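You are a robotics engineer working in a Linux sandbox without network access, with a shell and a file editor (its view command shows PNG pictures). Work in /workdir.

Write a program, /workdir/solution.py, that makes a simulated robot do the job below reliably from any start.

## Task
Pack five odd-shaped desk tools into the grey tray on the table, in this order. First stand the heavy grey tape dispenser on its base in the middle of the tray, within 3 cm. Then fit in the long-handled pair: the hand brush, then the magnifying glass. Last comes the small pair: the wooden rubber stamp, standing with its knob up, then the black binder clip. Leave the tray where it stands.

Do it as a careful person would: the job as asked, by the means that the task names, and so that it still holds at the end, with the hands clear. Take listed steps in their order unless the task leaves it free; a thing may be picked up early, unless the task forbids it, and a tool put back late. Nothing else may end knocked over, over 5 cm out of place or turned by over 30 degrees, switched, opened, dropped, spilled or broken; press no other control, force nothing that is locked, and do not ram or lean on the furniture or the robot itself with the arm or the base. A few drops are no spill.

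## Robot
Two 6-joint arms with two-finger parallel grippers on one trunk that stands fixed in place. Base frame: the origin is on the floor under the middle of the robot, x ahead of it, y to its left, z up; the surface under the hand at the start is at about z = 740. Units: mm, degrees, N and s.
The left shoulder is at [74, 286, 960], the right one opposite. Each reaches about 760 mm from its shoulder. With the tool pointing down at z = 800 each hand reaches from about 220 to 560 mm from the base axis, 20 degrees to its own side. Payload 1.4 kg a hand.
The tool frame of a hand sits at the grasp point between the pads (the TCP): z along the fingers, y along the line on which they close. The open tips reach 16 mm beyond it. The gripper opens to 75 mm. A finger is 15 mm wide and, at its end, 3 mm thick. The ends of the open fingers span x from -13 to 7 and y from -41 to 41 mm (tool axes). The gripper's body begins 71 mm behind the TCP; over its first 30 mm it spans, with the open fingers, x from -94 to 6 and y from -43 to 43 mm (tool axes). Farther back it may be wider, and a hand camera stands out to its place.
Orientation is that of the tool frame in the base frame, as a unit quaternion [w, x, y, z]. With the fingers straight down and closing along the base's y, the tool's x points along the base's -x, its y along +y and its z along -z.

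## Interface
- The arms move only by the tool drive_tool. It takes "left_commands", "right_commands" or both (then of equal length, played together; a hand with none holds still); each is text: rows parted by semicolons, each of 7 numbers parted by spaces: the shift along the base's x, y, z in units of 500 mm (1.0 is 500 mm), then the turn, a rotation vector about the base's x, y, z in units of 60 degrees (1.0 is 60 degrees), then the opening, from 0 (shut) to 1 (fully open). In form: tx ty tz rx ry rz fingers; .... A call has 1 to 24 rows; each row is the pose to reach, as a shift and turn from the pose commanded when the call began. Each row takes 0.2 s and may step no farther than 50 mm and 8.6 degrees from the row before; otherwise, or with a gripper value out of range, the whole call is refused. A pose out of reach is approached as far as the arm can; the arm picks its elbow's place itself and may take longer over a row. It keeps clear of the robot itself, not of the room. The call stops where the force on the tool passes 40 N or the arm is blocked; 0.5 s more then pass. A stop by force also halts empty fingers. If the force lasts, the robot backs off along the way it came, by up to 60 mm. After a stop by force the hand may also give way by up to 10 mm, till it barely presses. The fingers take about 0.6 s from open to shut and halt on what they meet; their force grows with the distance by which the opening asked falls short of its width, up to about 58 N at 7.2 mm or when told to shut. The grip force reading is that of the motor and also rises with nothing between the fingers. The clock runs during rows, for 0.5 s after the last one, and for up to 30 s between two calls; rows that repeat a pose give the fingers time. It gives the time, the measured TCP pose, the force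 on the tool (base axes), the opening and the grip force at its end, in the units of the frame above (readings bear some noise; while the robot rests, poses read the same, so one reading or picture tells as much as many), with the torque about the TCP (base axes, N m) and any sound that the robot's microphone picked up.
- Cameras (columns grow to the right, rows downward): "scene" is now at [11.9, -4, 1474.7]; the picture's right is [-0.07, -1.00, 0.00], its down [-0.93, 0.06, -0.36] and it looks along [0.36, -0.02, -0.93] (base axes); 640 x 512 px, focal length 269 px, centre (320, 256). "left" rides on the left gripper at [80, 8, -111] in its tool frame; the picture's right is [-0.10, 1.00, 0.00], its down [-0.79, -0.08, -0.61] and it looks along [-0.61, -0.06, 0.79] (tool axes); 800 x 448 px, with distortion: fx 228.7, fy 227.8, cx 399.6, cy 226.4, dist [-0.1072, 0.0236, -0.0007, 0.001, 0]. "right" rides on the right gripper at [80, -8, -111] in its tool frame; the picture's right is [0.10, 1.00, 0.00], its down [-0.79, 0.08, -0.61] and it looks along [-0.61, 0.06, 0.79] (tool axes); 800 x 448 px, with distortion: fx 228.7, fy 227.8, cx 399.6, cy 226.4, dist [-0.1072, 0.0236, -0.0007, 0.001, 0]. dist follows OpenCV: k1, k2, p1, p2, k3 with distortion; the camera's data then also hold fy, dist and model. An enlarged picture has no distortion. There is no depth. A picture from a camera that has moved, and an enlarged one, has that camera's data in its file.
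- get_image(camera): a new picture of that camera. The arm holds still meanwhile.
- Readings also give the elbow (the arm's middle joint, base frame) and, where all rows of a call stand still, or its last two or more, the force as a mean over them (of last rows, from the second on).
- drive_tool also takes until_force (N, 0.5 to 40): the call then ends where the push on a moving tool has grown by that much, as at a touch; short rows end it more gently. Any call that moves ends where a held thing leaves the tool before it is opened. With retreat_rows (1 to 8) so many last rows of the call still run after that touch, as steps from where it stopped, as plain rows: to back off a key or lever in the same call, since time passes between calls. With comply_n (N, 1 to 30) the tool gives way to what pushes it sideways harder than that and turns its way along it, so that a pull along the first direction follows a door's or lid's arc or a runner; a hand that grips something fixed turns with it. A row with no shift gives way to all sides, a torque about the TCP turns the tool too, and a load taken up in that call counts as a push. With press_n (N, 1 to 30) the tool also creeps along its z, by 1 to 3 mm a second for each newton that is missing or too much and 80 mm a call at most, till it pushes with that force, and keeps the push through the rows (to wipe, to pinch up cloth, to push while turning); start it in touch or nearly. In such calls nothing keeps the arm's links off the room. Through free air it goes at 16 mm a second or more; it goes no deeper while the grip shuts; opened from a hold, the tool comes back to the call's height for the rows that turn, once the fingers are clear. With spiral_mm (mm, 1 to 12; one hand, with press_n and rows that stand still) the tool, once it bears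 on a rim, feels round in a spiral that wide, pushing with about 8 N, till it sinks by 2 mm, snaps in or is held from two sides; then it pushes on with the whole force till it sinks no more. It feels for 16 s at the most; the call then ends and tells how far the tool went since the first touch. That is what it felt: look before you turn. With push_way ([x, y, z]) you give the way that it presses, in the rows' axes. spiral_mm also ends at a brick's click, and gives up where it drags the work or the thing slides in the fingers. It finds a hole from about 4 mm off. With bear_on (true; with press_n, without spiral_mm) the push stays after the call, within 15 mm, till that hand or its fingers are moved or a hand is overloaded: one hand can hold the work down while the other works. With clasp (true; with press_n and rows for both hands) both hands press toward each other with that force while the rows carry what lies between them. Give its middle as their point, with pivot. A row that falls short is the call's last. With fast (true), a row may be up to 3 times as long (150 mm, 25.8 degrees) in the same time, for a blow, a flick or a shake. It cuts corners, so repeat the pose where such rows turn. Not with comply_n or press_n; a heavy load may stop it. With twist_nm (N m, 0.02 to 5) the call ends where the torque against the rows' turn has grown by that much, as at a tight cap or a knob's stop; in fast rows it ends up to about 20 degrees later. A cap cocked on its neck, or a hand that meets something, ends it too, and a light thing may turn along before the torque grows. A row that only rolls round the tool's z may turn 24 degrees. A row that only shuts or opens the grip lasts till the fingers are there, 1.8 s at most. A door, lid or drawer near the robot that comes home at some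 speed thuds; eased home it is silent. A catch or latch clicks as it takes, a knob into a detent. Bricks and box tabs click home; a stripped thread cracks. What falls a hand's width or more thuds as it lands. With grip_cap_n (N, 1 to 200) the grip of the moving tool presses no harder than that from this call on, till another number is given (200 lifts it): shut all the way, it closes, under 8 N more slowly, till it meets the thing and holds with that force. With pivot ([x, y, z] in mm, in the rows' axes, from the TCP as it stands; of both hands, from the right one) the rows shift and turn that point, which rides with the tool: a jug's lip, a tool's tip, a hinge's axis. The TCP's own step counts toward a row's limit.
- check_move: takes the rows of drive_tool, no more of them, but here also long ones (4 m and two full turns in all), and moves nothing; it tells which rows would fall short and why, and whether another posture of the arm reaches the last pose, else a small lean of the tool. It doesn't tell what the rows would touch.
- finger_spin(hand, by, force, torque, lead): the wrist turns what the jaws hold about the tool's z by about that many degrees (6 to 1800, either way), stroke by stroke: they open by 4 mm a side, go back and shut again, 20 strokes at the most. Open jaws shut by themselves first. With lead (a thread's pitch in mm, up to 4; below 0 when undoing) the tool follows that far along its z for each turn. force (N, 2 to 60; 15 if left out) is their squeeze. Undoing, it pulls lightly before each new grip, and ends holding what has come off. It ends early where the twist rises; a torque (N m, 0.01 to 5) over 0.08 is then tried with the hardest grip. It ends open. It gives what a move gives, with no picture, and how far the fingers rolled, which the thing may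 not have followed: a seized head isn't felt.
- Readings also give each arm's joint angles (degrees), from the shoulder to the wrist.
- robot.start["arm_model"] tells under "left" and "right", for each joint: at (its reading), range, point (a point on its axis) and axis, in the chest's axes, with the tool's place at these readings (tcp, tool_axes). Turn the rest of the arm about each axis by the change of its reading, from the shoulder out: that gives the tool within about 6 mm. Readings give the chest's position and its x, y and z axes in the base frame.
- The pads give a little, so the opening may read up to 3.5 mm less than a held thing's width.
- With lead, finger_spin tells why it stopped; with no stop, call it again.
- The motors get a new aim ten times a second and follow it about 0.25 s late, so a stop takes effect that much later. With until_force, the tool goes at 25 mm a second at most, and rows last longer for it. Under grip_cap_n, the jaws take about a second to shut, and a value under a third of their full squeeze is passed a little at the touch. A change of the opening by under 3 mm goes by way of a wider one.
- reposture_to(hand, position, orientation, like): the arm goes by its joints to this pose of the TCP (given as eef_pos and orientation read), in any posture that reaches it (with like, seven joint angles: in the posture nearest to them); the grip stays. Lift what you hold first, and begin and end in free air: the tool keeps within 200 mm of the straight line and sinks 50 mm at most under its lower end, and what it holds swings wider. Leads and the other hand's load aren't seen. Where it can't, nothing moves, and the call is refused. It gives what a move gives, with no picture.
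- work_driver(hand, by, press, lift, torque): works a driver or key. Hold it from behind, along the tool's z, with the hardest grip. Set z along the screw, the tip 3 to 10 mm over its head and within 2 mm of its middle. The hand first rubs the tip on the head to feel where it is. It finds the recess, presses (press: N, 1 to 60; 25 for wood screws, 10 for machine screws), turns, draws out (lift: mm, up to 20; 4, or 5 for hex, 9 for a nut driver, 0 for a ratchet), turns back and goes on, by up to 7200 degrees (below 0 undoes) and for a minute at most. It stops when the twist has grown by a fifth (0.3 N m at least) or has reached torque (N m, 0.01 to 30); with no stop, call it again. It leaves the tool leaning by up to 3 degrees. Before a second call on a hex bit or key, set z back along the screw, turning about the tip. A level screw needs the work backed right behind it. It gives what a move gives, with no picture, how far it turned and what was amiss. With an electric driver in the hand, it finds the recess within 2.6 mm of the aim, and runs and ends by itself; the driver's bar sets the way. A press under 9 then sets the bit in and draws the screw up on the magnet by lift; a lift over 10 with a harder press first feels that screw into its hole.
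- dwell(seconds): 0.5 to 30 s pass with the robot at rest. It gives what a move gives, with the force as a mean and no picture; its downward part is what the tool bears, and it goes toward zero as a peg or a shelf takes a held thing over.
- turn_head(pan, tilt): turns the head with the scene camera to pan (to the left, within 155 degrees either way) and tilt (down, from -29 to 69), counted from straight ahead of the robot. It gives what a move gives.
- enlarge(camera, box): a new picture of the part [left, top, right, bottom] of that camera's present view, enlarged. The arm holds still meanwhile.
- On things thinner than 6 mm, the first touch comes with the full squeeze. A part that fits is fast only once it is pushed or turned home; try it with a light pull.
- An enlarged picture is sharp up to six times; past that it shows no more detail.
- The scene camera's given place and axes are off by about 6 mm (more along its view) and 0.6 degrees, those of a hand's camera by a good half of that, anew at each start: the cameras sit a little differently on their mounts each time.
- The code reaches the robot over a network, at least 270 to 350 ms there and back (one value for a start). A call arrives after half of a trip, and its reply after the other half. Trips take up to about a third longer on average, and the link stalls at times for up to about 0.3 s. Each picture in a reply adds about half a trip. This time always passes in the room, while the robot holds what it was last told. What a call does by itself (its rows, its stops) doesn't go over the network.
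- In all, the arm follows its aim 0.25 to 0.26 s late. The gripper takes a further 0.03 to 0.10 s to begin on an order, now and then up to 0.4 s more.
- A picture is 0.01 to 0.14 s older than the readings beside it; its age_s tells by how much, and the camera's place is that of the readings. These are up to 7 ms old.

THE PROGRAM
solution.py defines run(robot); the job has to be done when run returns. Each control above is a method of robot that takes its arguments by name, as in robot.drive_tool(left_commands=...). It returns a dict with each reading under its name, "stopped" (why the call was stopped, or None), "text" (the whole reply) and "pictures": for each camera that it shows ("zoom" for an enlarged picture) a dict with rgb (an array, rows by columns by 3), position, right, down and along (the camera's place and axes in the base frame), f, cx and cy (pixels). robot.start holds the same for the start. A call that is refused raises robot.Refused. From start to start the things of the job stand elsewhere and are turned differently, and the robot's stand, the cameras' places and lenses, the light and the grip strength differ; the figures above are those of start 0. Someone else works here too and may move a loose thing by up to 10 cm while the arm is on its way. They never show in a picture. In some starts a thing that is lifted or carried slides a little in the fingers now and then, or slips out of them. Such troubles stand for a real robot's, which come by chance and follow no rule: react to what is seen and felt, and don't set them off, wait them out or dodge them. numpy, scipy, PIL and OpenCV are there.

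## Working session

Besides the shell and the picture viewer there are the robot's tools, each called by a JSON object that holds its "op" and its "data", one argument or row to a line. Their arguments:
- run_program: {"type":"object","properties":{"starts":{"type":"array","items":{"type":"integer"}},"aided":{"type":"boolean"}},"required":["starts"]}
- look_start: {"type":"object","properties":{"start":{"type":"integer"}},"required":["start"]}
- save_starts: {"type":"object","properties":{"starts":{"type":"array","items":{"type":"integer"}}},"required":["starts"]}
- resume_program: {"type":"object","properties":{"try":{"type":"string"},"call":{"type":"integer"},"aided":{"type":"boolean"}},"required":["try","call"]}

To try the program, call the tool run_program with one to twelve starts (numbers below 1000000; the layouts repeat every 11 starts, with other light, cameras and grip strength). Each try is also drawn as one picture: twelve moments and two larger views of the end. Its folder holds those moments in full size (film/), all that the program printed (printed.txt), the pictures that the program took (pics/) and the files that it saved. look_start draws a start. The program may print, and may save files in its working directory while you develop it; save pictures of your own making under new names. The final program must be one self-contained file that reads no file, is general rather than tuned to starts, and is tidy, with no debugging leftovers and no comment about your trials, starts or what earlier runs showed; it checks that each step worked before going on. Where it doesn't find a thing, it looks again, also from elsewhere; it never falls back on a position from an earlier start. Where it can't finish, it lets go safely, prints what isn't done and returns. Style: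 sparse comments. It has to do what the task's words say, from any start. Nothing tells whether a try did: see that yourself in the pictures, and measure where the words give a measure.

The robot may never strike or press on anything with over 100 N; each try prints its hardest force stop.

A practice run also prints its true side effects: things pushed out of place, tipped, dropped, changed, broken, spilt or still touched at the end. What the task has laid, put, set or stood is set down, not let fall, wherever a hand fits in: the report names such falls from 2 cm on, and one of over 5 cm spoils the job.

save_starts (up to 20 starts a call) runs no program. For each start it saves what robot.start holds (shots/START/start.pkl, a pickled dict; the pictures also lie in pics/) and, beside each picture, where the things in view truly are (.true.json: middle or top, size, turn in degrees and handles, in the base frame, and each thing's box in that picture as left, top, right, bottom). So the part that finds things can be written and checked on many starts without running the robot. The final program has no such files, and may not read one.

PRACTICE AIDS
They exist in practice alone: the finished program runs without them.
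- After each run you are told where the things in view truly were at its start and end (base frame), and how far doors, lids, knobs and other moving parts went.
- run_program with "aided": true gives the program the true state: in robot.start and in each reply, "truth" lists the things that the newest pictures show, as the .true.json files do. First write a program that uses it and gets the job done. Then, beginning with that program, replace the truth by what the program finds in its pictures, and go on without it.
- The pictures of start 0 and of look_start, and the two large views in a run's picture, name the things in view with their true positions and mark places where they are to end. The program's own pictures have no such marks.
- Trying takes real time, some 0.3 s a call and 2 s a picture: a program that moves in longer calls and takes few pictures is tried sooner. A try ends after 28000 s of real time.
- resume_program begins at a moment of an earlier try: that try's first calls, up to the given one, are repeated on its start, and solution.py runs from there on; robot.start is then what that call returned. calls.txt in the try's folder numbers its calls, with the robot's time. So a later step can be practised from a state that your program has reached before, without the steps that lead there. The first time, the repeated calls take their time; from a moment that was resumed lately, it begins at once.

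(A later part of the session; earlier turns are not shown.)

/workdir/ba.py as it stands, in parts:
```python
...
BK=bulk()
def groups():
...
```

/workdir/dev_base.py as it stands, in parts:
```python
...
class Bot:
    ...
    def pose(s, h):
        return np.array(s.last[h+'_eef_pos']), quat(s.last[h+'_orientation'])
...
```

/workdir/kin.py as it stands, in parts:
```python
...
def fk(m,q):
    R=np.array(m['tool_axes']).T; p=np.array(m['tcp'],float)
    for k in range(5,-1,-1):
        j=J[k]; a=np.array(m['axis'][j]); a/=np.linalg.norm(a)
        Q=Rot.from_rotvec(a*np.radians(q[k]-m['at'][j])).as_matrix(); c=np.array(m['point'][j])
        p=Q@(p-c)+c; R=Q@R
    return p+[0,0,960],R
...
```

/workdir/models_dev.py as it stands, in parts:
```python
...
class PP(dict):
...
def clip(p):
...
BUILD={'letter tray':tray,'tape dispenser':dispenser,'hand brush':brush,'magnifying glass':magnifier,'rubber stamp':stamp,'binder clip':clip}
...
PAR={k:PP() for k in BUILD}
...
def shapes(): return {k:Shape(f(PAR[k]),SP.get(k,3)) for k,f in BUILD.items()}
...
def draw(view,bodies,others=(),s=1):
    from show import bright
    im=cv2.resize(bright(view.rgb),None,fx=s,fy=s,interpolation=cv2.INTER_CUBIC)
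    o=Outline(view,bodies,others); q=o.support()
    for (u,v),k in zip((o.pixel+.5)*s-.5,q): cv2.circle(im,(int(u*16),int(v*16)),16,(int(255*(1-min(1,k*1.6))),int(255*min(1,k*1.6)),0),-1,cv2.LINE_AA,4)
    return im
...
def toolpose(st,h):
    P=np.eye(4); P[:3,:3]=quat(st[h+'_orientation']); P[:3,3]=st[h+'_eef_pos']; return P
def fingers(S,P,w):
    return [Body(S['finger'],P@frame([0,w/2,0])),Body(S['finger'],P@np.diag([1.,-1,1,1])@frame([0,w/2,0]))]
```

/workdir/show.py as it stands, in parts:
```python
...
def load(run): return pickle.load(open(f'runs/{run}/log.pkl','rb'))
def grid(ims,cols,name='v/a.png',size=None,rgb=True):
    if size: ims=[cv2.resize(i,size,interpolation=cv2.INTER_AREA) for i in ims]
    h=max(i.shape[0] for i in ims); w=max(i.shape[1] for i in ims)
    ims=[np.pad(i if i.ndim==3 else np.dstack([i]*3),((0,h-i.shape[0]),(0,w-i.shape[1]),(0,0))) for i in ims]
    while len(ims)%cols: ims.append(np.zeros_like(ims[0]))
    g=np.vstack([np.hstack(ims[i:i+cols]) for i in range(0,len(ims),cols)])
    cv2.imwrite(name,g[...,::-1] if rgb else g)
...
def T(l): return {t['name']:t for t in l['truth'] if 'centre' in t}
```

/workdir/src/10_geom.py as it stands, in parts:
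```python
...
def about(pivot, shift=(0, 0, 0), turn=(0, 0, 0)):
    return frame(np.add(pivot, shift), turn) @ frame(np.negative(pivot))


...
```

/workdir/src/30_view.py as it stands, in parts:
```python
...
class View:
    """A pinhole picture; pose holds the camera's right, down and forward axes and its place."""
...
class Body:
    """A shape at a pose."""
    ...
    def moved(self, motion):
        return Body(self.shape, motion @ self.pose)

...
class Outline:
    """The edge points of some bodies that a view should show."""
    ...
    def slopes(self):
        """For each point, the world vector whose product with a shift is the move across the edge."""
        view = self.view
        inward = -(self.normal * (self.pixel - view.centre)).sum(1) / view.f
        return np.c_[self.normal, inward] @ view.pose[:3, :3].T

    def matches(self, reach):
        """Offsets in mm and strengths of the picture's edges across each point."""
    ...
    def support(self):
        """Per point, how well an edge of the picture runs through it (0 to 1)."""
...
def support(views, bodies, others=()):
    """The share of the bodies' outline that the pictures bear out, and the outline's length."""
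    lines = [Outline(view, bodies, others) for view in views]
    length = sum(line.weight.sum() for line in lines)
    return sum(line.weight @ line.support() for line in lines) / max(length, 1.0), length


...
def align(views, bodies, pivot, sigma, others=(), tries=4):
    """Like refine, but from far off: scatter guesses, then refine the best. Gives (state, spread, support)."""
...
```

View /workdir/v/a.png

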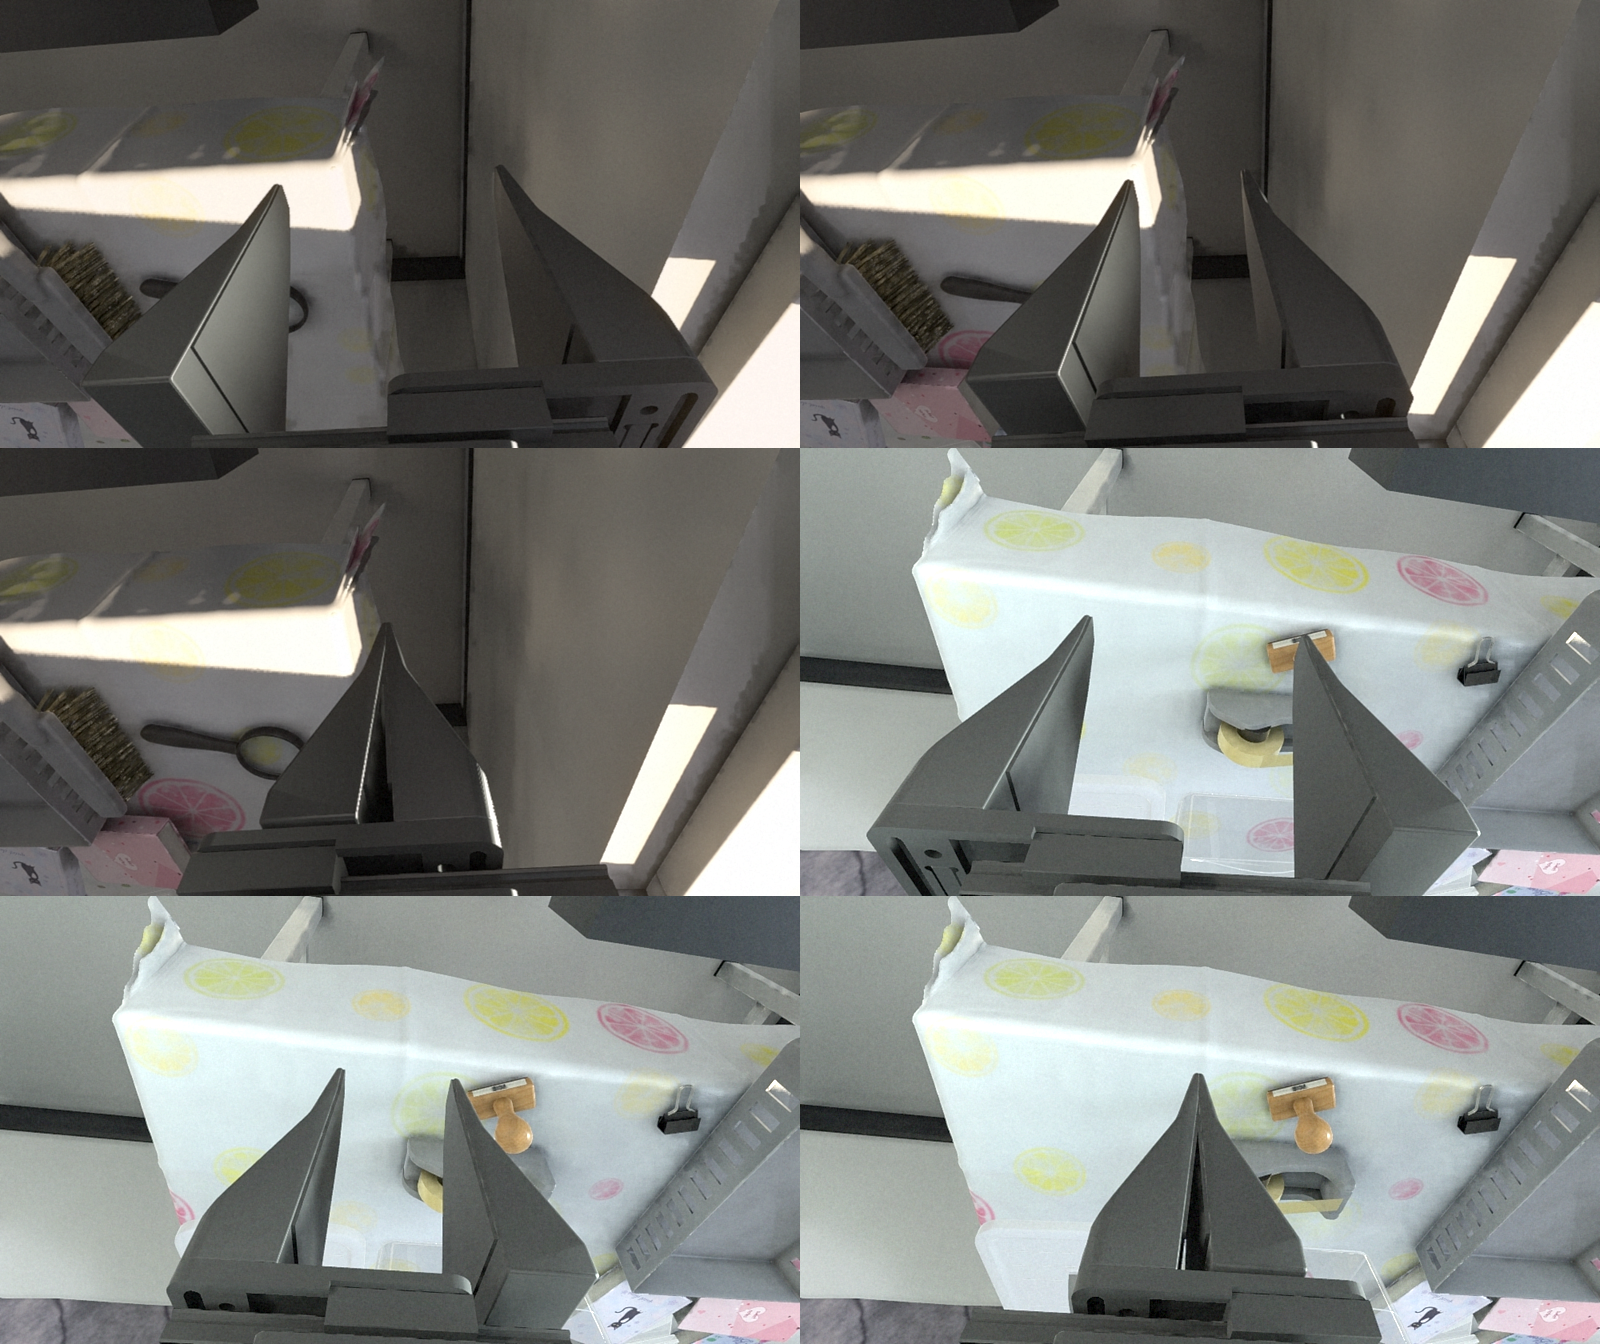

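```bash
cd /workdir && export OMP_NUM_THREADS=1 OPENBLAS_NUM_THREADS=1 && cat > baf2.py <<'E'
from ba import *
sets={}
for n in (33,35):
    for l in load(f'006_start{n}')[2:8]:
        h=l['cam']; v=View.of(l['pic']); v.pose=inv(toolpose(l['state'],h))@v.pose
        sets.setdefault((n,h),[]).append((v,l['state'][h+'_gripper_width']))
for g in [g for g in groups() if g['tool'] is not None]:
    if len(sets.setdefault((g['id'][0],g['hand']),[]))<2:
        v=View.of(g['pics'][1]); v.pose=inv(g['tool'])@v.pose; sets[g['id'][0],g['hand']].append((v,75.0))
sig=np.array([3.5,2.5,3,.25,.25,.25]); ST={k:np.zeros(6) for k in sets}
k='finger'; O=[Body(BK,np.eye(4))]
S=shapes()
for key,vs in sets.items(): ST[key]=align([vs[0][0]],fingers(S,np.eye(4),vs[0][1]),vs[0][0].eye,sig,O)[0]
for width in (2,1.5,1.5,1,1,1,.8,.8,.8,.8,.6,.6):
    S=shapes(); keys=list(PAR[k]); n=len(keys); dV=[]
    for a in keys:
        q=PP(PAR[k]); q[a]+=.01; d=(np.vstack([r.reshape(-1,3) for _,r in BUILD[k](q)])-S[k].corners)/.01
        ia,ib,fr=S[k].source; dV.append(d[ia]*(1-fr[:,None])+d[ib]*fr[:,None])
    dV=np.array(dV); H=np.eye(n)*.3; bb=np.zeros(n); back=[]; sup=[]
    for key,vs in sets.items():
        piv=vs[0][0].eye; st=ST[key]
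        A=np.zeros((6+n,6+n)); r=np.zeros(6+n)
        for v,w in vs:
            B=[b.moved(about(piv,st[:3],st[3:])) for b in fingers(S,np.eye(4),w)]
            o=Outline(v,B,O)
            if len(o.point)<6: continue
            sl=o.slopes(); J=np.zeros((len(sl),6+n)); J[:,:3]=sl; J[:,3:6]=np.radians(np.cross(o.point-piv-st[:3],sl))
            for b in (0,1):
                m=o.body==b; J[m,6:]=np.einsum('pnk,nk->np',dV[:,o.index[m]],sl[m]@B[b].pose[:3,:3])
            off,s=o.matches(2.5*width+1); sh=s**2*np.exp(-.5*(off/width)**2); sh*=(o.weight/(sh.sum(1)+.08))[:,None]/12*(4 if key[0]>32 else 1)
            A+=(J.T*sh.sum(1))@J; r+=J.T@(sh*off).sum(1); sup.append(o.weight@o.support()/o.weight.sum())
        A[:6,:6]+=np.diag(1/sig**2); r[:6]-=st/sig**2
        C=np.linalg.inv(A[:6,:6]); H+=A[6:,6:]-A[6:,:6]@C@A[:6,6:]; bb+=r[6:]-A[6:,:6]@C@r[:6]; back.append((C,A[:6,6:],r[:6]))
    x=np.clip(np.linalg.solve(H,bb),-2,2)
    for a,d in zip(keys,x): PAR[k][a]+=float(d)
    for key,(C,A,r) in zip(sets,back): ST[key]=ST[key]+C@(r-A@x)
    s=np.array(list(ST.values())); print(width,np.mean(sup).round(3),s.mean(0).round(2),s.std(0).round(2),round(PAR[k]['z0'],1))
print({a:round(v,1) for a,v in PAR[k].items()}); json.dump(PAR,open('par.json','w'))
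for key in list(sets)[:4]: print(key,ST[key].round(1))
S=shapes(); st=ST[33,'right']; vs=sets[33,'right']
grid([draw(v,[b.moved(about(vs[0][0].eye,st[:3],st[3:])) for b in fingers(S,np.eye(4),w)],O,2)[250:,a:a+800] for (v,w),a in zip(vs[::2],(100,400))],2)
E
python baf2.py
```

```text
2 0.457 [ 0.59 -0.3  -0.47  0.    0.01  0.02] [3.23 2.16 2.09 0.07 0.05 0.11] 18.0
1.5 0.496 [ 0.73 -0.33 -1.53 -0.01  0.    0.02] [3.16 2.06 2.13 0.08 0.05 0.08] 20.0
1.5 0.494 [ 0.42 -0.34 -3.03 -0.01 -0.02  0.02] [3.14 2.02 2.16 0.08 0.05 0.08] 20.5
1 0.504 [ 0.48 -0.36 -3.2  -0.01 -0.02  0.02] [3.14 2.02 2.09 0.07 0.04 0.07] 19.8
1 0.511 [ 0.35 -0.36 -3.33 -0.02 -0.02  0.02] [3.13 2.02 2.05 0.06 0.04 0.07] 19.3
1 0.514 [ 0.23 -0.36 -3.44 -0.02 -0.02  0.02] [3.13 2.02 2.04 0.06 0.04 0.07] 19.1
0.8 0.516 [ 0.11 -0.38 -3.3  -0.02 -0.02  0.02] [3.1  2.02 1.98 0.06 0.04 0.07] 19.0
0.8 0.517 [ 0.05 -0.4  -3.24 -0.02 -0.02  0.02] [3.1  2.01 2.   0.06 0.04 0.07] 18.9
0.8 0.519 [ 0.03 -0.41 -3.2  -0.02 -0.02  0.02] [3.12 2.01 2.01 0.06 0.04 0.07] 18.8
0.8 0.521 [ 0.03 -0.42 -3.17 -0.02 -0.02  0.02] [3.13 2.01 2.   0.06 0.04 0.07] 18.8
0.6 0.523 [ 0.01 -0.42 -2.9  -0.01 -0.02  0.01] [3.1  1.99 1.92 0.06 0.04 0.06] 18.7
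0.6 0.52 [ 0.01 -0.42 -2.8  -0.01 -0.02  0.01] [3.06 1.96 1.9  0.06 0.04 0.06] 18.7
{'z0': 18.7, 'a0': -3.5, 'o0': 1.9, 'i0': -0.3, 'j0': -0.4, 'x0': 6.9, 'a1': -17.1, 'o1': 3.4, 'i1': -0.3, 'j1': -0.2, 'x1': 7.6, 'a2': -35.2, 'o2': 8.3, 'i2': 0.6, 'j2': 0.9, 'a3': -52.3, 'o3': 17.5, 'i3': 1.6, 'j3': 1.9, 'a4': -75.0, 'o4': 23.2, 'i4': 2.9, 'j4': 1.0}
(33, 'left') [ 2.  -2.7 -5.7 -0.1 -0.1  0.1]
(33, 'right') [ 0.1 -3.4 -5.7 -0.2  0.1  0.1]
(35, 'left') [ 0.3 -1.5 -4.6 -0.1 -0.1  0.1]
(35, 'right') [ 1.1  3.1 -5.9  0.  -0.  -0.1]
```

View /workdir/v/a.png

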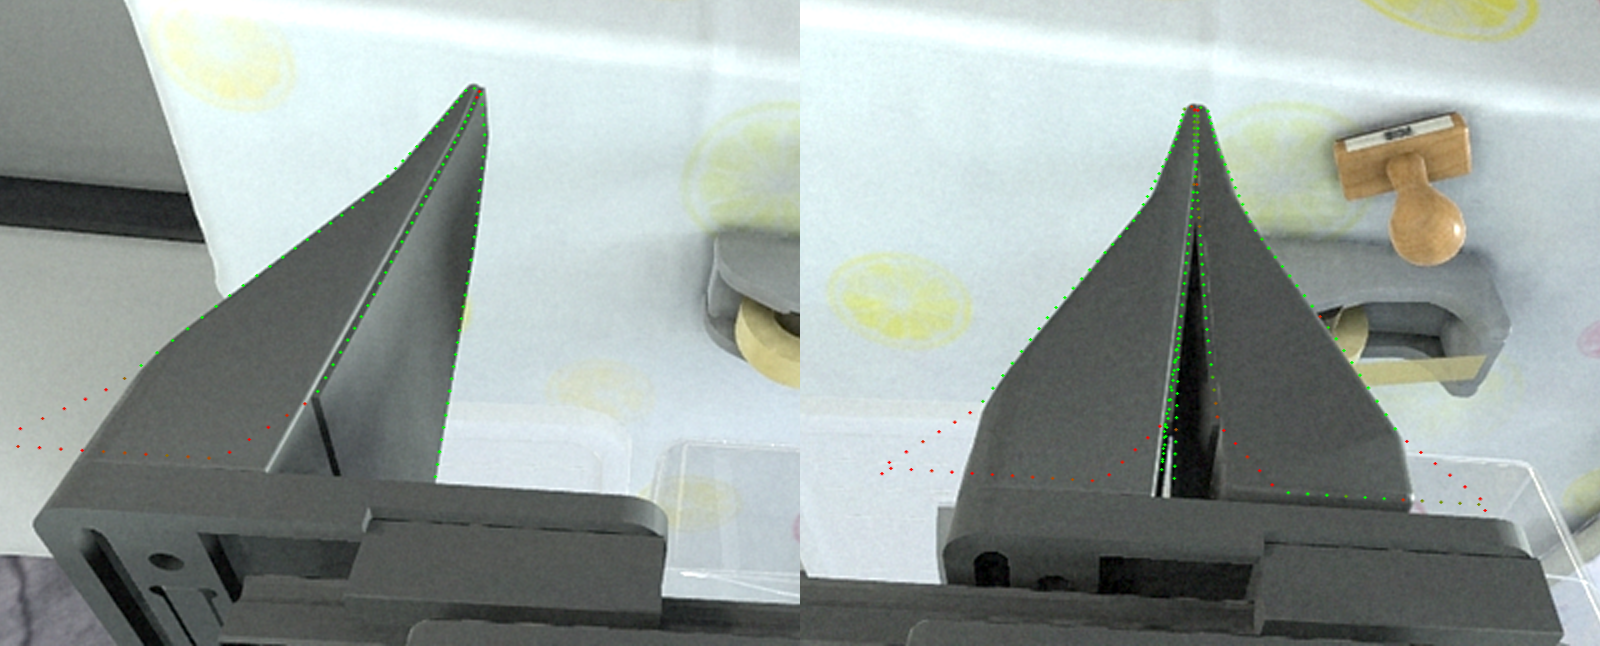

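```bash
cd /workdir && export OMP_NUM_THREADS=1 OPENBLAS_NUM_THREADS=1
python - <<'E'
import pickle
for n in (0,1):
    s=pickle.load(open(f'shots/{n}/start.pkl','rb'))
    print(s['arm_model']['left'], s['left_eef_pos'], s['chest position'])
print(s['arm_model']['right']); print(s.keys())
E
cat > t6.py <<'E'
from ba import *
import kin
np.set_printoptions(precision=1,suppress=True,linewidth=150)
ST=pickle.load(open('st.pkl','rb'))
for g in groups():
    if g['tool'] is None: continue
    m=kin.s['arm_model'][g['hand']]; q=np.array(g['state'][g['hand']+'_joint angles'])[kin.J]
    p,R=kin.fk(m,q); Jm=[]
    for j in range(6):
        a,B=kin.fk(m,q+np.eye(6)[j]*.01); Jm.append(np.r_[a-p,Rotation.from_matrix(B@R.T).as_rotvec(degrees=True)]/.01)
    e=-ST[g['id']]
    print(g['id'],g['hand'][0],q,'fk-read',p-g['tool'][:3,3],'err',e,'dq',np.linalg.solve(np.array(Jm).T,e))
E
python t6.py
```

```text
{'at': [43.48, 15.61, 0.0, 90.86, 73.17, 90.29, 43.28], 'range': [[-148.0, 173.0], [-88.0, 118.0], [0.0, 0.0], [2.0, 175.0], [-88.0, 88.0], [2.0, 178.0], [-118.0, 118.0]], 'point': [[60.0, 300.0, -40.9], [74.5, 286.2, 0.0], [74.5, 286.2, 0.0], [126.1, 237.3, 254.3], [308.9, 64.0, 242.3], [337.9, 36.5, 168.5], [309.5, 63.6, 133.0]], 'axis': [[0.0, 0.0, -1.0], [0.6881, 0.7256, 0.0], [0.0, 0.0, 0.0], [0.6881, 0.7256, 0.0], [0.6881, 0.7256, 0.0], [0.7256, -0.6881, 0.006], [-0.0079, 0.0004, 1.0]], 'slides': [False, False, False, False, False, False, False], 'tcp': [266.5, 63.7, 1.7], 'tool_axes': [[-1.0, 0.0035, -0.0079], [0.0035, 1.0, -0.0004], [0.0079, -0.0004, -1.0]]} [266.6, 63.7, 961.8] [0.0, -0.1, 960.0]
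{'at': [35.31, 23.32, 0.0, 80.5, 75.98, 90.43, 35.26], 'range': [[-148.0, 173.0], [-88.0, 118.0], [0.0, 0.0], [2.0, 175.0], [-88.0, 88.0], [2.0, 178.0], [-118.0, 118.0]], 'point': [[60.0, 300.0, -40.9], [76.3, 288.4, 0.0], [76.3, 288.4, 0.0], [161.6, 228.0, 242.4], [367.4, 82.2, 242.2], [399.9, 59.2, 168.3], [367.9, 82.2, 132.9]], 'axis': [[0.0, 0.0, -1.0], [0.578, 0.816, 0.0], [0.0, 0.0, 0.0], [0.578, 0.816, 0.0], [0.578, 0.816, 0.0], [0.816, -0.578, 0.0036], [-0.0072, -0.004, 1.0]], 'slides': [False, False, False, False, False, False, False], 'tcp': [324.8, 82.8, 1.6], 'tool_axes': [[-1.0, 0.0009, -0.0072], [0.0009, 1.0, 0.004], [0.0072, 0.004, -1.0]]} [324.9, 82.7, 961.8] [0.1, -0.0, 960.0]
{'at': [26.32, 8.5, 0.0, 84.18, 86.92, 89.52, 26.41], 'range': [[-148.0, 173.0], [-88.0, 118.0], [0.0, 0.0], [2.0, 175.0], [-88.0, 88.0], [2.0, 178.0], [-118.0, 118.0]], 'point': [[60.0, -300.0, -40.9], [77.9, -291.1, 0.0], [77.9, -291.1, 0.0], [112.9, -273.8, 261.1], [334.8, -164.1, 309.6], [370.7, -146.3, 235.8], [335.3, -163.5, 200.3]], 'axis': [[0.0, 0.0, 1.0], [-0.4434, 0.8963, 0.0], [0.0, 0.0, 0.0], [-0.4434, 0.8963, 0.0], [-0.4434, 0.8963, 0.0], [-0.8963, -0.4433, -0.0069], [0.0024, 0.0105, -0.9999]], 'slides': [False, False, False, False, False, False, False], 'tcp': [291.7, -162.0, 69.2], 'tool_axes': [[-1.0, 0.0016, -0.0024], [0.0016, 0.9999, 0.0105], [0.0024, 0.0105, -0.9999]]}
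dict_keys(['stopped', 'text', 't', 'left_eef_pos', 'left_orientation', 'left_ft_force', 'left_wrist_torque', 'left_gripper_width', 'left_gripper_force', 'left_joint angles', 'left_elbow', 'right_eef_pos', 'right_orientation', 'right_ft_force', 'right_wrist_torque', 'right_gripper_width', 'right_gripper_force', 'right_joint angles', 'right_elbow', 'chest position', 'chest axes', 'head pan, tilt', 'pictures', 'arm_model'])
(22, 9) l [ 31.9  24.1  97.2  59.   89.3 -82.6] fk-read [-0.   0.1  0. ] err [-0.3  7.3 -2.7 -0.6  1.2  1.3] dq [-1.5  0.1  0.3  0.3 -1.1 -0.2]
(22, 11) l [18.8 27.6 92.9 61.  89.7 64.7] fk-read [0.2 0.3 0.1] err [ 0.  -3.6  2.9 -0.4  0.9  0.9] dq [ 0.2  0.6 -1.4  1.5 -0.7  1.1]
(22, 13) l [  6.1  38.6  74.3  66.9  89.7 -50.4] fk-read [0.1 0.5 0.1] err [-1.2  1.2  0.3 -1.5  1.5  0.7] dq [-0.8  1.2 -2.1  2.3 -1.7 -0.1]
(22, 15) l [-3.8 38.4 75.7 67.1 89.8 54.8] fk-read [-0.  -0.2  0.2] err [ 0.9 -3.7  1.1 -1.4 -0.   0.8] dq [-0.1  0.1 -0.2  0.2 -1.4  0.6]
(22, 17) r [-20.4  34.   82.2  63.4  89.9  47.4] fk-read [ 0.   0.  -0.3] err [-1.7 -4.9  3.7  2.  -2.   2. ] dq [-1.6 -1.   1.  -1.1 -2.6 -3.6]
(22, 19) r [-11.7  36.4  78.8  66.2  90.1 -35.2] fk-read [ 0.2 -0.   0.4] err [ 4.6  0.4  0.3  2.3 -1.4  1.9] dq [-0.6 -0.1 -0.3 -0.5 -2.4 -2.6]
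(22, 21) r [-26.2  14.5 110.5  55.8  90.7  54.9] fk-read [0.2 0.  0.2] err [-1.1 -2.3  3.   1.6 -1.9  2. ] dq [-1.5 -0.8  0.5 -0.8 -2.2 -3.5]
(22, 23) r [-15.1  17.3 106.9  56.2  89.8 -30.2] fk-read [-0.2  0.2 -0.1] err [ 5.7  1.4  1.2  2.2 -1.4  2.1] dq [-0.5  0.  -0.7 -0.1 -2.5 -2.6]
(22, 25) r [ 14.5  14.4 110.7  54.9  89.9  23.2] fk-read [-0.6 -0.2 -0. ] err [ 1.9 -0.3  2.2  1.9 -1.   2. ] dq [-0.7 -1.   0.6 -1.  -1.6 -2.7]
(22, 27) r [ 22.8  13.8 111.1  54.7  90.  -29.5] fk-read [-0.1 -0.1 -0. ] err [3.2 4.7 0.5 1.7 0.2 1.9] dq [-0.1  0.3 -0.7 -0.1 -1.7 -2. ]
(23, 9) l [ 29.1  41.4  69.5  68.8  89.5 -46.4] fk-read [ 0.1  0.1 -0.2] err [ 1.4 -3.7  0.7  1.3 -1.3 -0.3] dq [ 1.   0.2 -0.3 -0.4  1.8  0.7]
(23, 11) l [20.  42.1 69.9 69.7 89.7 52.6] fk-read [-0.2  0.4 -0.1] err [ 1.8 -2.7 -1.1  1.6 -1.1 -0.4] dq [ 1.   0.1 -0.3 -0.3  1.8  0.6]
(23, 13) l [ -1.4  36.9  77.2  66.3  90.1 -53.6] fk-read [ 0.  -0.1  0.1] err [-0.5 -3.8  2.5  1.3 -1.1 -0.4] dq [ 1.  -1.5  1.9 -1.6  1.3  0.7]
(23, 15) l [-12.7  35.4  80.8  65.4  89.9  66.2] fk-read [0.  0.2 0. ] err [-1.1  0.1 -0.2  0.9 -0.9 -0.7] dq [ 0.3 -1.2  1.7 -1.6  0.7 -0.4]
(23, 17) r [-19.1  47.9  58.4  73.2  89.9  45.4] fk-read [-0.1  0.1  0. ] err [-2.5  0.4 -4.3 -0.9  2.8  0.3] dq [ 0.6  2.4 -3.3  3.2  1.7  0.2]
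(23, 19) r [ -9.1  42.3  68.8  69.5  90.6 -78.1] fk-read [ 0.1 -0.4 -0.2] err [ 4.2  4.  -2.8 -1.5  2.5  0.4] dq [ 1.3  3.5 -4.9  3.7  1.9  0.9]
(23, 21) r [-5.  45.5 63.7 72.2 90.  67.2] fk-read [-0.3  0.2 -0.5] err [-1.  -4.1 -6.9 -1.1  3.2  0.4] dq [-0.   3.8 -5.   4.4  1.4 -0.3]
(23, 23) r [  3.4  52.1  50.7  78.1  89.8 -32.5] fk-read [ 0.1 -0.5  0.1] err [ 3.9 -0.  -3.1 -2.3  2.   0.3] dq [ 0.8  4.6 -7.1  4.7  2.2  0.5]
(23, 25) r [ 9.4 42.4 68.3 70.3 90.2 43.2] fk-read [ 0.3 -0.2 -0.1] err [ 5.4 -4.4  0.1 -2.5  4.4  0.1] dq [ -0.    6.6 -10.9   9.    1.7  -0.1]
(23, 27) r [ 18.6  40.1  72.8  68.2  89.7 -56.4] fk-read [ 0.1 -0.1  0.4] err [ 4.9  1.3 -3.3 -3.2  1.4  0.4] dq [ 1.   3.9 -5.1  3.5  2.6  0.6]
(24, 9) l [ 25.5  16.6 107.6  56.   89.4 -38.7] fk-read [-0.5  0.1 -0. ] err [ 3.6 -2.1 -5.6  0.4  0.3 -2.4] dq [ 0.4  1.5 -0.5 -0.5  0.2 -2. ]
(24, 11) l [ 14.1  15.5 109.3  55.7  90.   50.6] fk-read [-0.2 -0.2  0.1] err [ 4.7  6.2 -4.4 -0.1  1.2 -2.5] dq [-1.2  2.3 -1.8  0.6 -0.3 -3.8]
(24, 13) l [  1.2  14.4 110.3  55.2  90.  -26.8] fk-read [-0.  0.  0.] err [ 5.4 -0.8 -6.3 -0.3  0.4 -2.8] dq [ 0.3  1.8 -0.7 -0.7 -0.3 -2.5]
(24, 15) l [-11.7   8.2 118.1  53.9  89.8  76.3] fk-read [-0.3 -0.   0.1] err [ 3.3 -1.2 -0.9  1.7  2.5 -2.6] dq [ 1.7  2.8 -3.3  2.6  2.2 -0.9]
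(24, 17) r [-16.6  29.6  89.   60.7  89.8  47.1] fk-read [ 0.1  0.  -0.2] err [0.5 0.7 2.5 1.6 3.3 3.8] dq [ 0.2  3.8 -6.   5.8 -0.6 -3.6]
(24, 19) r [ -6.3  30.9  87.9  62.6  90.4 -46.5] fk-read [-0.1 -0.2 -0.2] err [4.3 1.4 2.  0.9 3.6 3.8] dq [ 0.4  3.7 -5.8  5.7 -0.4 -3.4]
(24, 21) r [  1.2  14.1 111.2  55.5  89.9  27.7] fk-read [0.2 0.  0.2] err [ 2.6 -4.9  1.9  0.2  3.4  4.1] dq [-0.5  3.7 -4.6  4.3 -0.2 -4.5]
(24, 23) r [  9.   14.  111.3  54.9  89.8 -24.7] fk-read [ 0.4 -0.1  0. ] err [ 4.8 -3.9  2.5 -0.7  4.1  3.9] dq [-0.3  4.2 -5.2  5.2  0.  -4.2]
(24, 25) r [ 19.9   9.9 116.   54.3  90.   45.3] fk-read [-0.4 -0.2 -0.2] err [ 2.6 -8.9  1.2 -1.9  3.1  4. ] dq [-1.   3.4 -4.   4.2  0.7 -5. ]
(24, 27) r [ 33.9   9.7 116.3  54.5  90.  -49.7] fk-read [0.2 0.5 0.2] err [ 5.4 -5.9  0.8 -3.3  2.9  3.8] dq [-0.5  3.6 -3.8  4.4  1.1 -4.4]
(25, 9) l [ 23.   24.9  96.   58.9  89.3 -48.4] fk-read [-0.5 -0.2 -0.1] err [ 1.3 -2.8  1.3 -1.2 -1.9 -0.7] dq [ 0.2 -1.7  1.9 -2.4 -0.3 -0.5]
(25, 11) l [14.6 27.9 91.9 60.7 90.  25. ] fk-read [-0.3  0.1 -0. ] err [ 0.7 -3.2  1.9 -0.2 -2.5 -0.8] dq [ 0.7 -2.   2.2 -2.6  0.4 -0.1]
(25, 13) l [-12.7  26.   93.5  59.7  89.8 -69.7] fk-read [ 0.3 -0.   0.5] err [ 1.2 -1.3  3.7  0.1 -1.9 -1. ] dq [ 0.1 -1.9  1.8 -1.8 -0.3 -0.9]
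(25, 15) l [-23.   31.9  85.7  63.   89.9  33.3] fk-read [-0.2 -0.4 -0.4] err [ 0.9 -0.3  2.8  0.8 -2.2 -0.8] dq [ 0.1 -2.2  2.4 -2.5 -0.1 -0.7]
(25, 17) r [-8.8 32.9 83.8 62.9 89.6 49.6] fk-read [-0.3 -0.1  0. ] err [-3.   2.3 -4.3 -1.5 -0.1  1. ] dq [ 0.9 -0.8  2.  -1.6  1.4 -0.1]
(25, 19) r [  1.9  32.9  84.8  63.6  90.2 -54.9] fk-read [ 0.1  0.2 -0.1] err [-1.7 -1.7 -2.7 -1.2  0.3  0.9] dq [ 0.3  0.   0.8 -0.5  1.2 -0.6]
(25, 21) r [-12.3   4.6 122.3  53.6  90.   77.1] fk-read [ 0.2 -0.1  0.2] err [-2.3  1.  -4.5 -1.5  0.   1. ] dq [ 1.1 -0.3  1.2 -1.2  1.5  0.1]
(25, 23) r [  5.7   6.7 119.8  53.9  89.8 -63.9] fk-read [-0.6  0.1  0. ] err [-1.  -2.8 -1.9 -1.5  0.4  0.8] dq [ 0.4  0.3  0.4 -0.2  1.5 -0.5]
(25, 25) r [16.8 34.5 81.2 64.1 90.  34.1] fk-read [-0.6  0.  -0.3] err [-2.8  0.1 -3.4 -1.6 -0.6  0.8] dq [ 0.9 -0.5  1.4 -1.1  1.7  0. ]
(25, 27) r [ 24.3  35.6  80.6  65.   90.2 -33. ] fk-read [-0.1  0.2  0. ] err [-1.7 -3.2 -3.4 -1.3 -0.6  1. ] dq [ 0.4 -0.6  1.9 -1.3  1.4 -0.6]
(26, 9) l [ 22.8  25.5  95.5  58.8  89.4 -46.9] fk-read [0.1 0.  0. ] err [-0.4 -8.9  0.4 -0.9 -1.5  0.4] dq [ 1.1 -0.9  1.  -1.8 -0.2  1.5]
(26, 11) l [10.7 22.2 99.6 58.5 89.9 70. ] fk-read [ 0.  -0.3  0.5] err [ 1.5  4.2 -3.1  0.2 -3.3 -0.1] dq [-0.3 -2.5  3.9 -4.6  0.9 -0.4]
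(26, 13) l [ -6.9  42.7  67.5  69.6  90.2 -28.1] fk-read [-0.3 -0.3 -0.1] err [ 4.6 -5.9  0.1 -0.  -1.5  0.1] dq [ 0.7 -0.7  0.9 -1.7 -0.2  0.8]
(26, 15) l [-16.3  36.   80.   65.2  89.6  77.3] fk-read [-0.2  0.1 -0.1] err [ 3.6 -1.4  2.7  4.  -0.1 -0. ] dq [ 1.8 -0.8 -0.1 -0.3  3.8  1.9]
(26, 17) r [-12.4  46.1  60.9  72.   89.8  53.8] fk-read [ 0.5 -0.1  0. ] err [-2.1  3.6  0.7  1.9  1.6  4.8] dq [ 0.1  2.5 -4.2  3.7 -1.6 -4.7]
(26, 19) r [ -4.4  51.7  50.   78.3  90.7 -31. ] fk-read [ 0.3  0.4 -0. ] err [2.  0.6 0.3 1.3 1.8 4.6] dq [ 0.1  2.8 -5.   4.  -1.1 -4.5]
(26, 21) r [-22.4  18.2 106.4  56.4  89.9  34.9] fk-read [ 0.  -0.1 -0.1] err [0.5 8.7 1.3 1.7 1.5 5. ] dq [ 1.5  1.6 -2.1  2.4 -1.  -3.6]
(26, 23) r [ -9.5  12.8 112.5  55.2  89.9 -75.2] fk-read [0.1 0.  0.6] err [ 4.2  4.5 -1.2  2.4  1.7  4.6] dq [ 0.   1.8 -2.2  2.5 -2.  -4.6]
(26, 25) r [14.5 25.4 95.2 59.3 89.7 77.1] fk-read [0.2 0.  0.3] err [-0.7 -2.  -0.8  0.3  2.6  4.6] dq [-0.5  2.8 -3.6  3.3 -0.9 -5.2]
(26, 27) r [ 28.2  26.1  94.6  59.9  90.1 -73.7] fk-read [-0.4 -0.  -0.3] err [ 4.3 -0.4 -1.6 -1.   2.   4.4] dq [-0.2  2.2 -2.7  2.7  0.  -4.6]
(27, 9) l [ 31.5  13.  112.3  55.1  89.5 -77.1] fk-read [ 0.2 -0.1  0.2] err [ 5.9  3.9  1.5 -1.9  1.1 -0.9] dq [-2.3  0.2 -1.   0.8 -2.2 -3.2]
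(27, 11) l [ 20.3  19.9 103.4  57.2  90.   23.9] fk-read [ 0.1 -0.3 -0. ] err [-0.4 -1.7  3.3  0.3 -0.5 -0.5] dq [ 0.6 -0.5 -0.1  0.3  0.4  0.1]
(27, 13) l [-16.8  22.3  99.8  57.6  90.1 -50.8] fk-read [-0.1 -0.3 -0.2] err [-0.  -0.6  3.3 -0.6 -0.8 -0.4] dq [-0.3 -0.9  0.2  0.1 -0.8 -0.7]
(27, 15) l [-29.6  20.8 102.3  57.4  90.   65.9] fk-read [-0.2 -0.1 -0.2] err [-0.3 -3.3  3.7 -0.7 -1.3 -0.8] dq [-0.1 -1.2  0.9 -0.5 -1.3 -0.9]
(27, 17) r [-14.6  36.4  77.   66.   90.2  68.9] fk-read [-0.1  0.  -0.1] err [ 0.1 -6.3  4.3  0.7 -1.8 -3.4] dq [-1.4 -2.   2.3 -2.  -1.1  2.1]
(27, 19) r [ -3.   40.2  72.1  68.7  90.9 -58.5] fk-read [-0.1  0.2 -0.2] err [-3.7 -3.2  2.5  0.8 -2.6 -3.5] dq [-1.  -3.1  4.2 -3.6 -1.   2.5]
(27, 21) r [-14.6   6.7 119.8  53.8  90.2  45.3] fk-read [-0.4 -0.  -0.1] err [ 0.3 -3.   4.3 -0.  -2.3 -3.4] dq [-1.3 -2.5  1.6 -1.2 -0.6  2.1]
(27, 23) r [  1.5   4.5 122.4  53.7  89.9 -63.8] fk-read [-0.1 -0.  -0.2] err [-2.4 -1.3  4.5  0.9 -2.2 -3.2] dq [-1.  -2.6  1.3 -1.  -0.9  2.2]
(27, 25) r [  7.9  20.5 102.2  57.2  90.   69. ] fk-read [ 0.  -0.3  0.1] err [ 2.  -0.8  5.1  0.9 -1.2 -3.6] dq [-0.7 -1.6  1.1 -0.8 -0.7  2.9]
(27, 27) r [ 20.8  23.7  97.9  58.8  90.2 -48.8] fk-read [-0.   0.1 -0. ] err [-5.3  1.7  2.7  0.9 -2.9 -3.5] dq [ 0.3 -3.4  3.9 -3.5  0.1  3.9]
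(28, 9) l [ 23.   24.   97.1  58.9  89.4 -56. ] fk-read [-0.1  0.5  0.3] err [ 4.8  8.9  2.3  1.7 -1.9 -3.4] dq [-0.3 -1.3  1.5 -1.3  2.3 -3.7]
(28, 11) l [14.5 27.8 91.8 60.7 90.2 24.5] fk-read [ 0.  -0.1 -0.4] err [-9.8 -1.  -0.2  2.1 -2.  -3.7] dq [ 2.  -3.   4.2 -2.6  2.5 -1.7]
(28, 13) l [ -2.9  51.9  51.1  76.3  90.  -20.5] fk-read [-0.2 -0.1  0. ] err [-6.2  4.1  0.6  2.  -0.6 -3.8] dq [ 0.5 -3.6  6.4 -3.5  1.9 -3.3]
(28, 15) l [-7.  53.7 48.4 79.2 89.8 21.3] fk-read [-0.3 -0.2  0. ] err [-9.2 -2.5 -0.6  1.7 -0.4 -4. ] dq [ 1.1 -4.1  7.4 -3.9  1.7 -2.9]
(28, 17) r [-1.7 42.3 68.  69.  90.3 73.6] fk-read [-0.   0.2 -0.1] err [ 4.4 -0.7 -4.9  0.2  4.3 -0.2] dq [-0.1  6.1 -9.1  7.3 -0.   0.1]
(28, 19) r [  6.6  52.6  49.   78.6  90.9 -26.2] fk-read [-0.   0.2  0.2] err [-3.8 -1.6 -3.  -1.4  3.8 -0.3] dq [ 0.2  4.7 -7.2  6.5  0.9  0.5]
(28, 21) r [-16.2  11.1 115.5  54.   89.6  79.8] fk-read [-0.1  0.6 -0.1] err [ 5.4  1.5 -5.7  1.5  3.6  0.1] dq [ 0.3  4.9 -4.3  3.2 -0.5  0.2]
(28, 23) r [  0.7  11.9 113.8  54.9  90.1 -76.1] fk-read [-0.2  0.4  0.1] err [-3.6 -3.3 -2.6 -0.9  4.2 -0.3] dq [-0.2  3.3 -3.   3.9  0.9  0.1]
(28, 25) r [16.  42.2 68.1 69.4 89.8 45. ] fk-read [-0.2  0.2  0.3] err [ 3.  -4.  -3.2 -1.8  4.  -0.4] dq [-0.4  5.4 -8.1  7.   0.6  0. ]
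(28, 27) r [ 25.8  40.   72.9  67.8  90.2 -62.2] fk-read [0.4 0.2 0.4] err [ -2.4 -10.5  -3.9  -3.2   2.7  -0.2] dq [-0.5  2.6 -2.8  4.1  1.7 -0.3]
(29, 9) l [ 25.5  41.   70.5  68.4  89.6 -35.1] fk-read [-0.2  0.   0.2] err [-4.3  9.2  1.5  2.1  3.   1.3] dq [-0.7  2.1 -3.4  4.9  0.6  0.6]
(29, 11) l [16.7 38.2 76.  67.3 89.8 60.9] fk-read [0.2 0.3 0.3] err [-2.6 -0.8 -3.6  1.6  1.7  0.7] dq [ 0.6  1.6 -1.7  2.2  1.1  1.3]
(29, 13) l [  2.8  47.   60.1  72.9  89.9 -53.1] fk-read [-0.1 -0.1  0.1] err [-6.8  0.5  1.1  0.3  3.6  1. ] dq [-0.   2.7 -4.6  5.5  0.2  1. ]
(29, 15) l [-5.3 51.7 51.6 77.7 89.7 34.2] fk-read [-0.4 -0.  -0.4] err [-2.1 -7.5  2.5 -0.2  3.4  0.8] dq [ 0.8  4.  -7.3  6.7  0.   1.7]
(29, 17) r [ 2.8 51.1 54.4 75.1 90.1 28.3] fk-read [-0.1 -0.3  0.4] err [-1.  -1.7  0.4  0.2  1.6  0.9] dq [-0.2  2.  -3.5  3.1 -0.3 -1.1]
(29, 19) r [ 10.2  48.3  58.7  74.6  90.  -53.7] fk-read [-0.  -0.1 -0.1] err [ 3.7 -2.  -0.2 -0.4  1.5  0.9] dq [-0.2  2.8 -4.8  3.5  0.1 -1.1]
(29, 21) r [-17.8  35.1  81.1  64.8  90.2  58. ] fk-read [0.2 0.4 0.2] err [-0.   3.4 -0.1  1.9  1.7  1.6] dq [ 0.   2.2 -3.   3.  -1.2 -1.6]
(29, 23) r [ -7.9  36.8  78.2  65.8  89.8 -45.3] fk-read [0.4 0.1 0.1] err [ 2.3 -0.4  1.2  0.3  1.6  1. ] dq [ 0.   2.  -3.3  2.9 -0.  -1. ]
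(29, 25) r [ 5.6 29.3 89.7 61.6 90.1 67.7] fk-read [0.2 0.1 0. ] err [ 0.7 -0.6 -0.9  0.   1.6  0.9] dq [-0.1  1.8 -2.4  2.2 -0.2 -1. ]
(29, 27) r [ 14.5  34.7  81.3  64.6  90.  -24.3] fk-read [-0.1  0.   0.3] err [ 3.1 -2.9  1.1 -0.8  1.9  0.9] dq [-0.3  2.4 -3.8  3.4  0.3 -1.2]
(30, 9) l [ 21.3  26.1  93.7  59.7  89.3 -36.7] fk-read [ 0.2 -0.2  0.3] err [-0.8 11.6  4.5  0.9 -0.9  2.3] dq [-1.3 -1.5  1.3 -0.2  1.1  1. ]
(30, 11) l [ 10.3  22.4 100.1  58.4  90.   72.6] fk-read [-0.4 -0.  -0.2] err [-4.5 -2.9  5.4  0.9  1.5  1.7] dq [ 0.8 -0.  -1.2  2.9  0.6  2.5]
(30, 13) l [ -3.   32.7  84.   63.2  90.1 -70.8] fk-read [-0.2 -0.2 -0.2] err [1.9 6.2 6.8 1.1 0.5 1.5] dq [-0.4  0.9 -2.8  2.3  1.2  1.1]
(30, 15) l [-12.   40.1  73.   68.3  89.7  25.8] fk-read [ 0.1 -0.   0. ] err [-6.9 -1.9  5.2  0.5  1.   1.6] dq [ 0.2 -1.3  1.   1.   0.7  1.8]
(30, 17) r [ 6.1 36.4 78.1 65.1 89.8 19.9] fk-read [-0.1 -0.3 -0.3] err [ 0.7 -0.8 -0.8  0.2 -3.1 -0.2] dq [-0.1 -3.1  4.7 -4.7  0.2  0.2]
(30, 19) r [ 13.9  34.   83.3  64.2  90.2 -54.9] fk-read [ 0.  -0.3 -0.5] err [-1.7  4.2 -0.7  0.2 -2.9 -0.3] dq [ 0.8 -2.8  4.4 -4.4  0.5  1.1]
(30, 21) r [ 13.8  17.  107.8  56.7  89.9  70.7] fk-read [-0.1 -0.  -0.3] err [ 0.9 -1.   0.9  0.5 -2.8 -0.4] dq [-0.1 -2.5  2.9 -3.2  0.2  0.2]
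(30, 23) r [ 28.2  18.2 105.7  56.8  89.7 -59.3] fk-read [0.2 0.3 0.5] err [-3.7  7.2 -0.4  0.6 -3.1 -0.3] dq [ 1.8 -2.6  3.4 -3.9  0.9  2.1]
(30, 25) r [  0.6  13.  112.4  55.1  90.1  28.3] fk-read [-0.1 -0.2  0.1] err [ 0.8 -1.4 -0.6 -0.  -3.1 -0. ] dq [-0.2 -2.6  2.9 -3.4  0.1 -0.2]
(30, 27) r [  8.9  13.1 112.5  55.   89.9 -24.8] fk-read [-0.2 -0.3 -0.2] err [ 2.1  2.5 -1.1  0.2 -2.3 -0.2] dq [ 0.5 -1.5  1.7 -2.5  0.2  0.7]
(31, 9) l [ 33.4  31.3  86.   62.6  89.4 -56. ] fk-read [-0.3 -0.1 -0.4] err [ -0.5 -14.5  -8.4  -2.8  -1.1  -0.1] dq [ 1.1 -0.3  1.9 -4.1 -1.7  1. ]
(31, 11) l [21.3 27.6 92.6 60.9 89.6 83. ] fk-read [ 0.1 -0.4  0.4] err [ 3.6  3.6 -3.6 -1.8 -1.8 -0.5] dq [-1.1 -1.3  2.9 -3.9 -1.  -1.6]
(31, 13) l [  3.2  12.6 113.   55.1  89.8 -51.7] fk-read [-0.1 -0.1  0.3] err [  4.3 -10.7  -6.4  -2.4  -3.6  -0.2] dq [ 0.8 -2.   3.2 -5.  -2.2  0.5]
(31, 15) l [-11.3  11.6 114.   54.7  90.1  58.8] fk-read [-0.3 -0.2 -0.3] err [ 5.   9.4 -4.  -1.7 -2.8 -0.4] dq [-2.7 -0.3  1.5 -3.6 -2.2 -3.1]
(31, 17) r [-6.7 38.7 74.3 66.1 89.5 31.3] fk-read [ 0.1  0.1 -0. ] err [-2.1  0.3 -4.  -1.1 -0.9  1.1] dq [ 0.5 -1.3  2.9 -2.6  1.  -0.6]
(31, 19) r [  0.1  41.1  71.1  68.7  90.4 -28.8] fk-read [ 0.3 -0.2  0.2] err [-1.4  0.7 -4.1 -1.2 -0.9  1. ] dq [ 0.6 -1.2  3.  -2.6  1.2 -0.4]
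(31, 21) r [-15.5  11.2 114.1  54.3  90.6  18.4] fk-read [-0.2 -0.1  0.1] err [-2.7  1.3 -4.  -1.1 -0.5  1.2] dq [ 0.7 -0.9  1.9 -1.8  0.9 -0.4]
(31, 23) r [ -7.6  11.6 114.4  54.8  89.7 -34.1] fk-read [-0.1  0.1  0.1] err [-1.   1.  -3.4 -1.2 -0.3  1.1] dq [ 0.9 -0.4  1.4 -1.5  1.2 -0.1]
(31, 25) r [  7.1  19.5 103.4  57.2  90.3  75. ] fk-read [-0.  -0.1  0.1] err [-0.1 -1.4 -4.2 -0.7 -0.7  1.1] dq [ 0.2 -0.2  1.1 -1.5  0.8 -0.9]
(31, 27) r [ 18.6  25.4  95.6  59.3  90.2 -34.7] fk-read [ 0.2 -0.2  0. ] err [-0.5  0.1 -4.  -1.3 -1.1  1. ] dq [ 0.8 -0.5  1.8 -1.9  1.6 -0.2]
(32, 9) l [ 27.6  36.9  77.6  65.   89.6 -64.4] fk-read [-0.1  0.4  0.1] err [ 3.5 12.7 -3.6  2.7  5.   3.5] dq [-1.8  5.8 -8.3  8.1  0.1  1.7]
(32, 11) l [19.1 43.  67.5 70.6 89.6 29.8] fk-read [-0.3 -0.   0.1] err [ 2.4  8.1 -1.7  1.8  5.2  3.2] dq [-1.4  5.9 -8.8  8.4 -0.   1.8]
(32, 13) l [  4.5  45.4  62.6  71.6  90.  -58.1] fk-read [ 0.4 -0.2  0.4] err [-0.4  1.3 -1.4  0.3  5.4  3.3] dq [ -0.4   7.  -11.5   9.8  -0.1   2.9]
(32, 15) l [-6.5 42.7 66.1 71.1 88.9 73.2] fk-read [0.2 0.1 0.2] err [-3.5  1.6 -4.2 -0.5  4.3  1. ] dq [-0.3  3.9 -5.6  5.9  0.   0.8]
(32, 17) r [-1.5 40.7 71.  68.  90.5 81.6] fk-read [-0.3  0.5 -0.2] err [ 1.3 -2.7  1.9 -0.1  1.8 -0.1] dq [-0.3  2.2 -4.2  3.7  0.1 -0.2]
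(32, 19) r [  7.6  51.7  52.5  77.6  90.3 -38.8] fk-read [-0.2 -0.1 -0.3] err [-4.3 -2.9  4.4 -1.6  1.5 -0.1] dq [ 0.2  0.8 -2.   2.9  1.4  0.3]
(32, 21) r [ 2.5 45.7 62.9 72.6 89.8 34.4] fk-read [-0.2 -0.  -0.2] err [-1.   2.6  4.4 -1.7  2.1  0.1] dq [ 0.9  2.3 -4.8  4.7  1.6  0.9]
(32, 23) r [ 11.6  39.9  72.7  68.6  89.6 -67.7] fk-read [-0.2 -0.2 -0.4] err [-4.1 -6.5  4.5 -1.9  1.3 -0.3] dq [-0.1  0.3 -1.1  2.5  1.6  0.2]
(32, 25) r [ -6.3  18.3 106.3  56.9  90.   56.6] fk-read [-0.5  0.3 -0.1] err [ 2.9 -1.5  3.7 -0.2  2.5  0.4] dq [ 0.   2.6 -4.1  4.1  0.5 -0.3]
(32, 27) r [  7.5  17.2 107.3  56.6  89.9 -62.1] fk-read [0.3 0.2 0. ] err [-3.9 -6.2  5.4 -1.4  1.6 -0.1] dq [-0.4  0.3 -1.3  2.8  1.1 -0.3]
```

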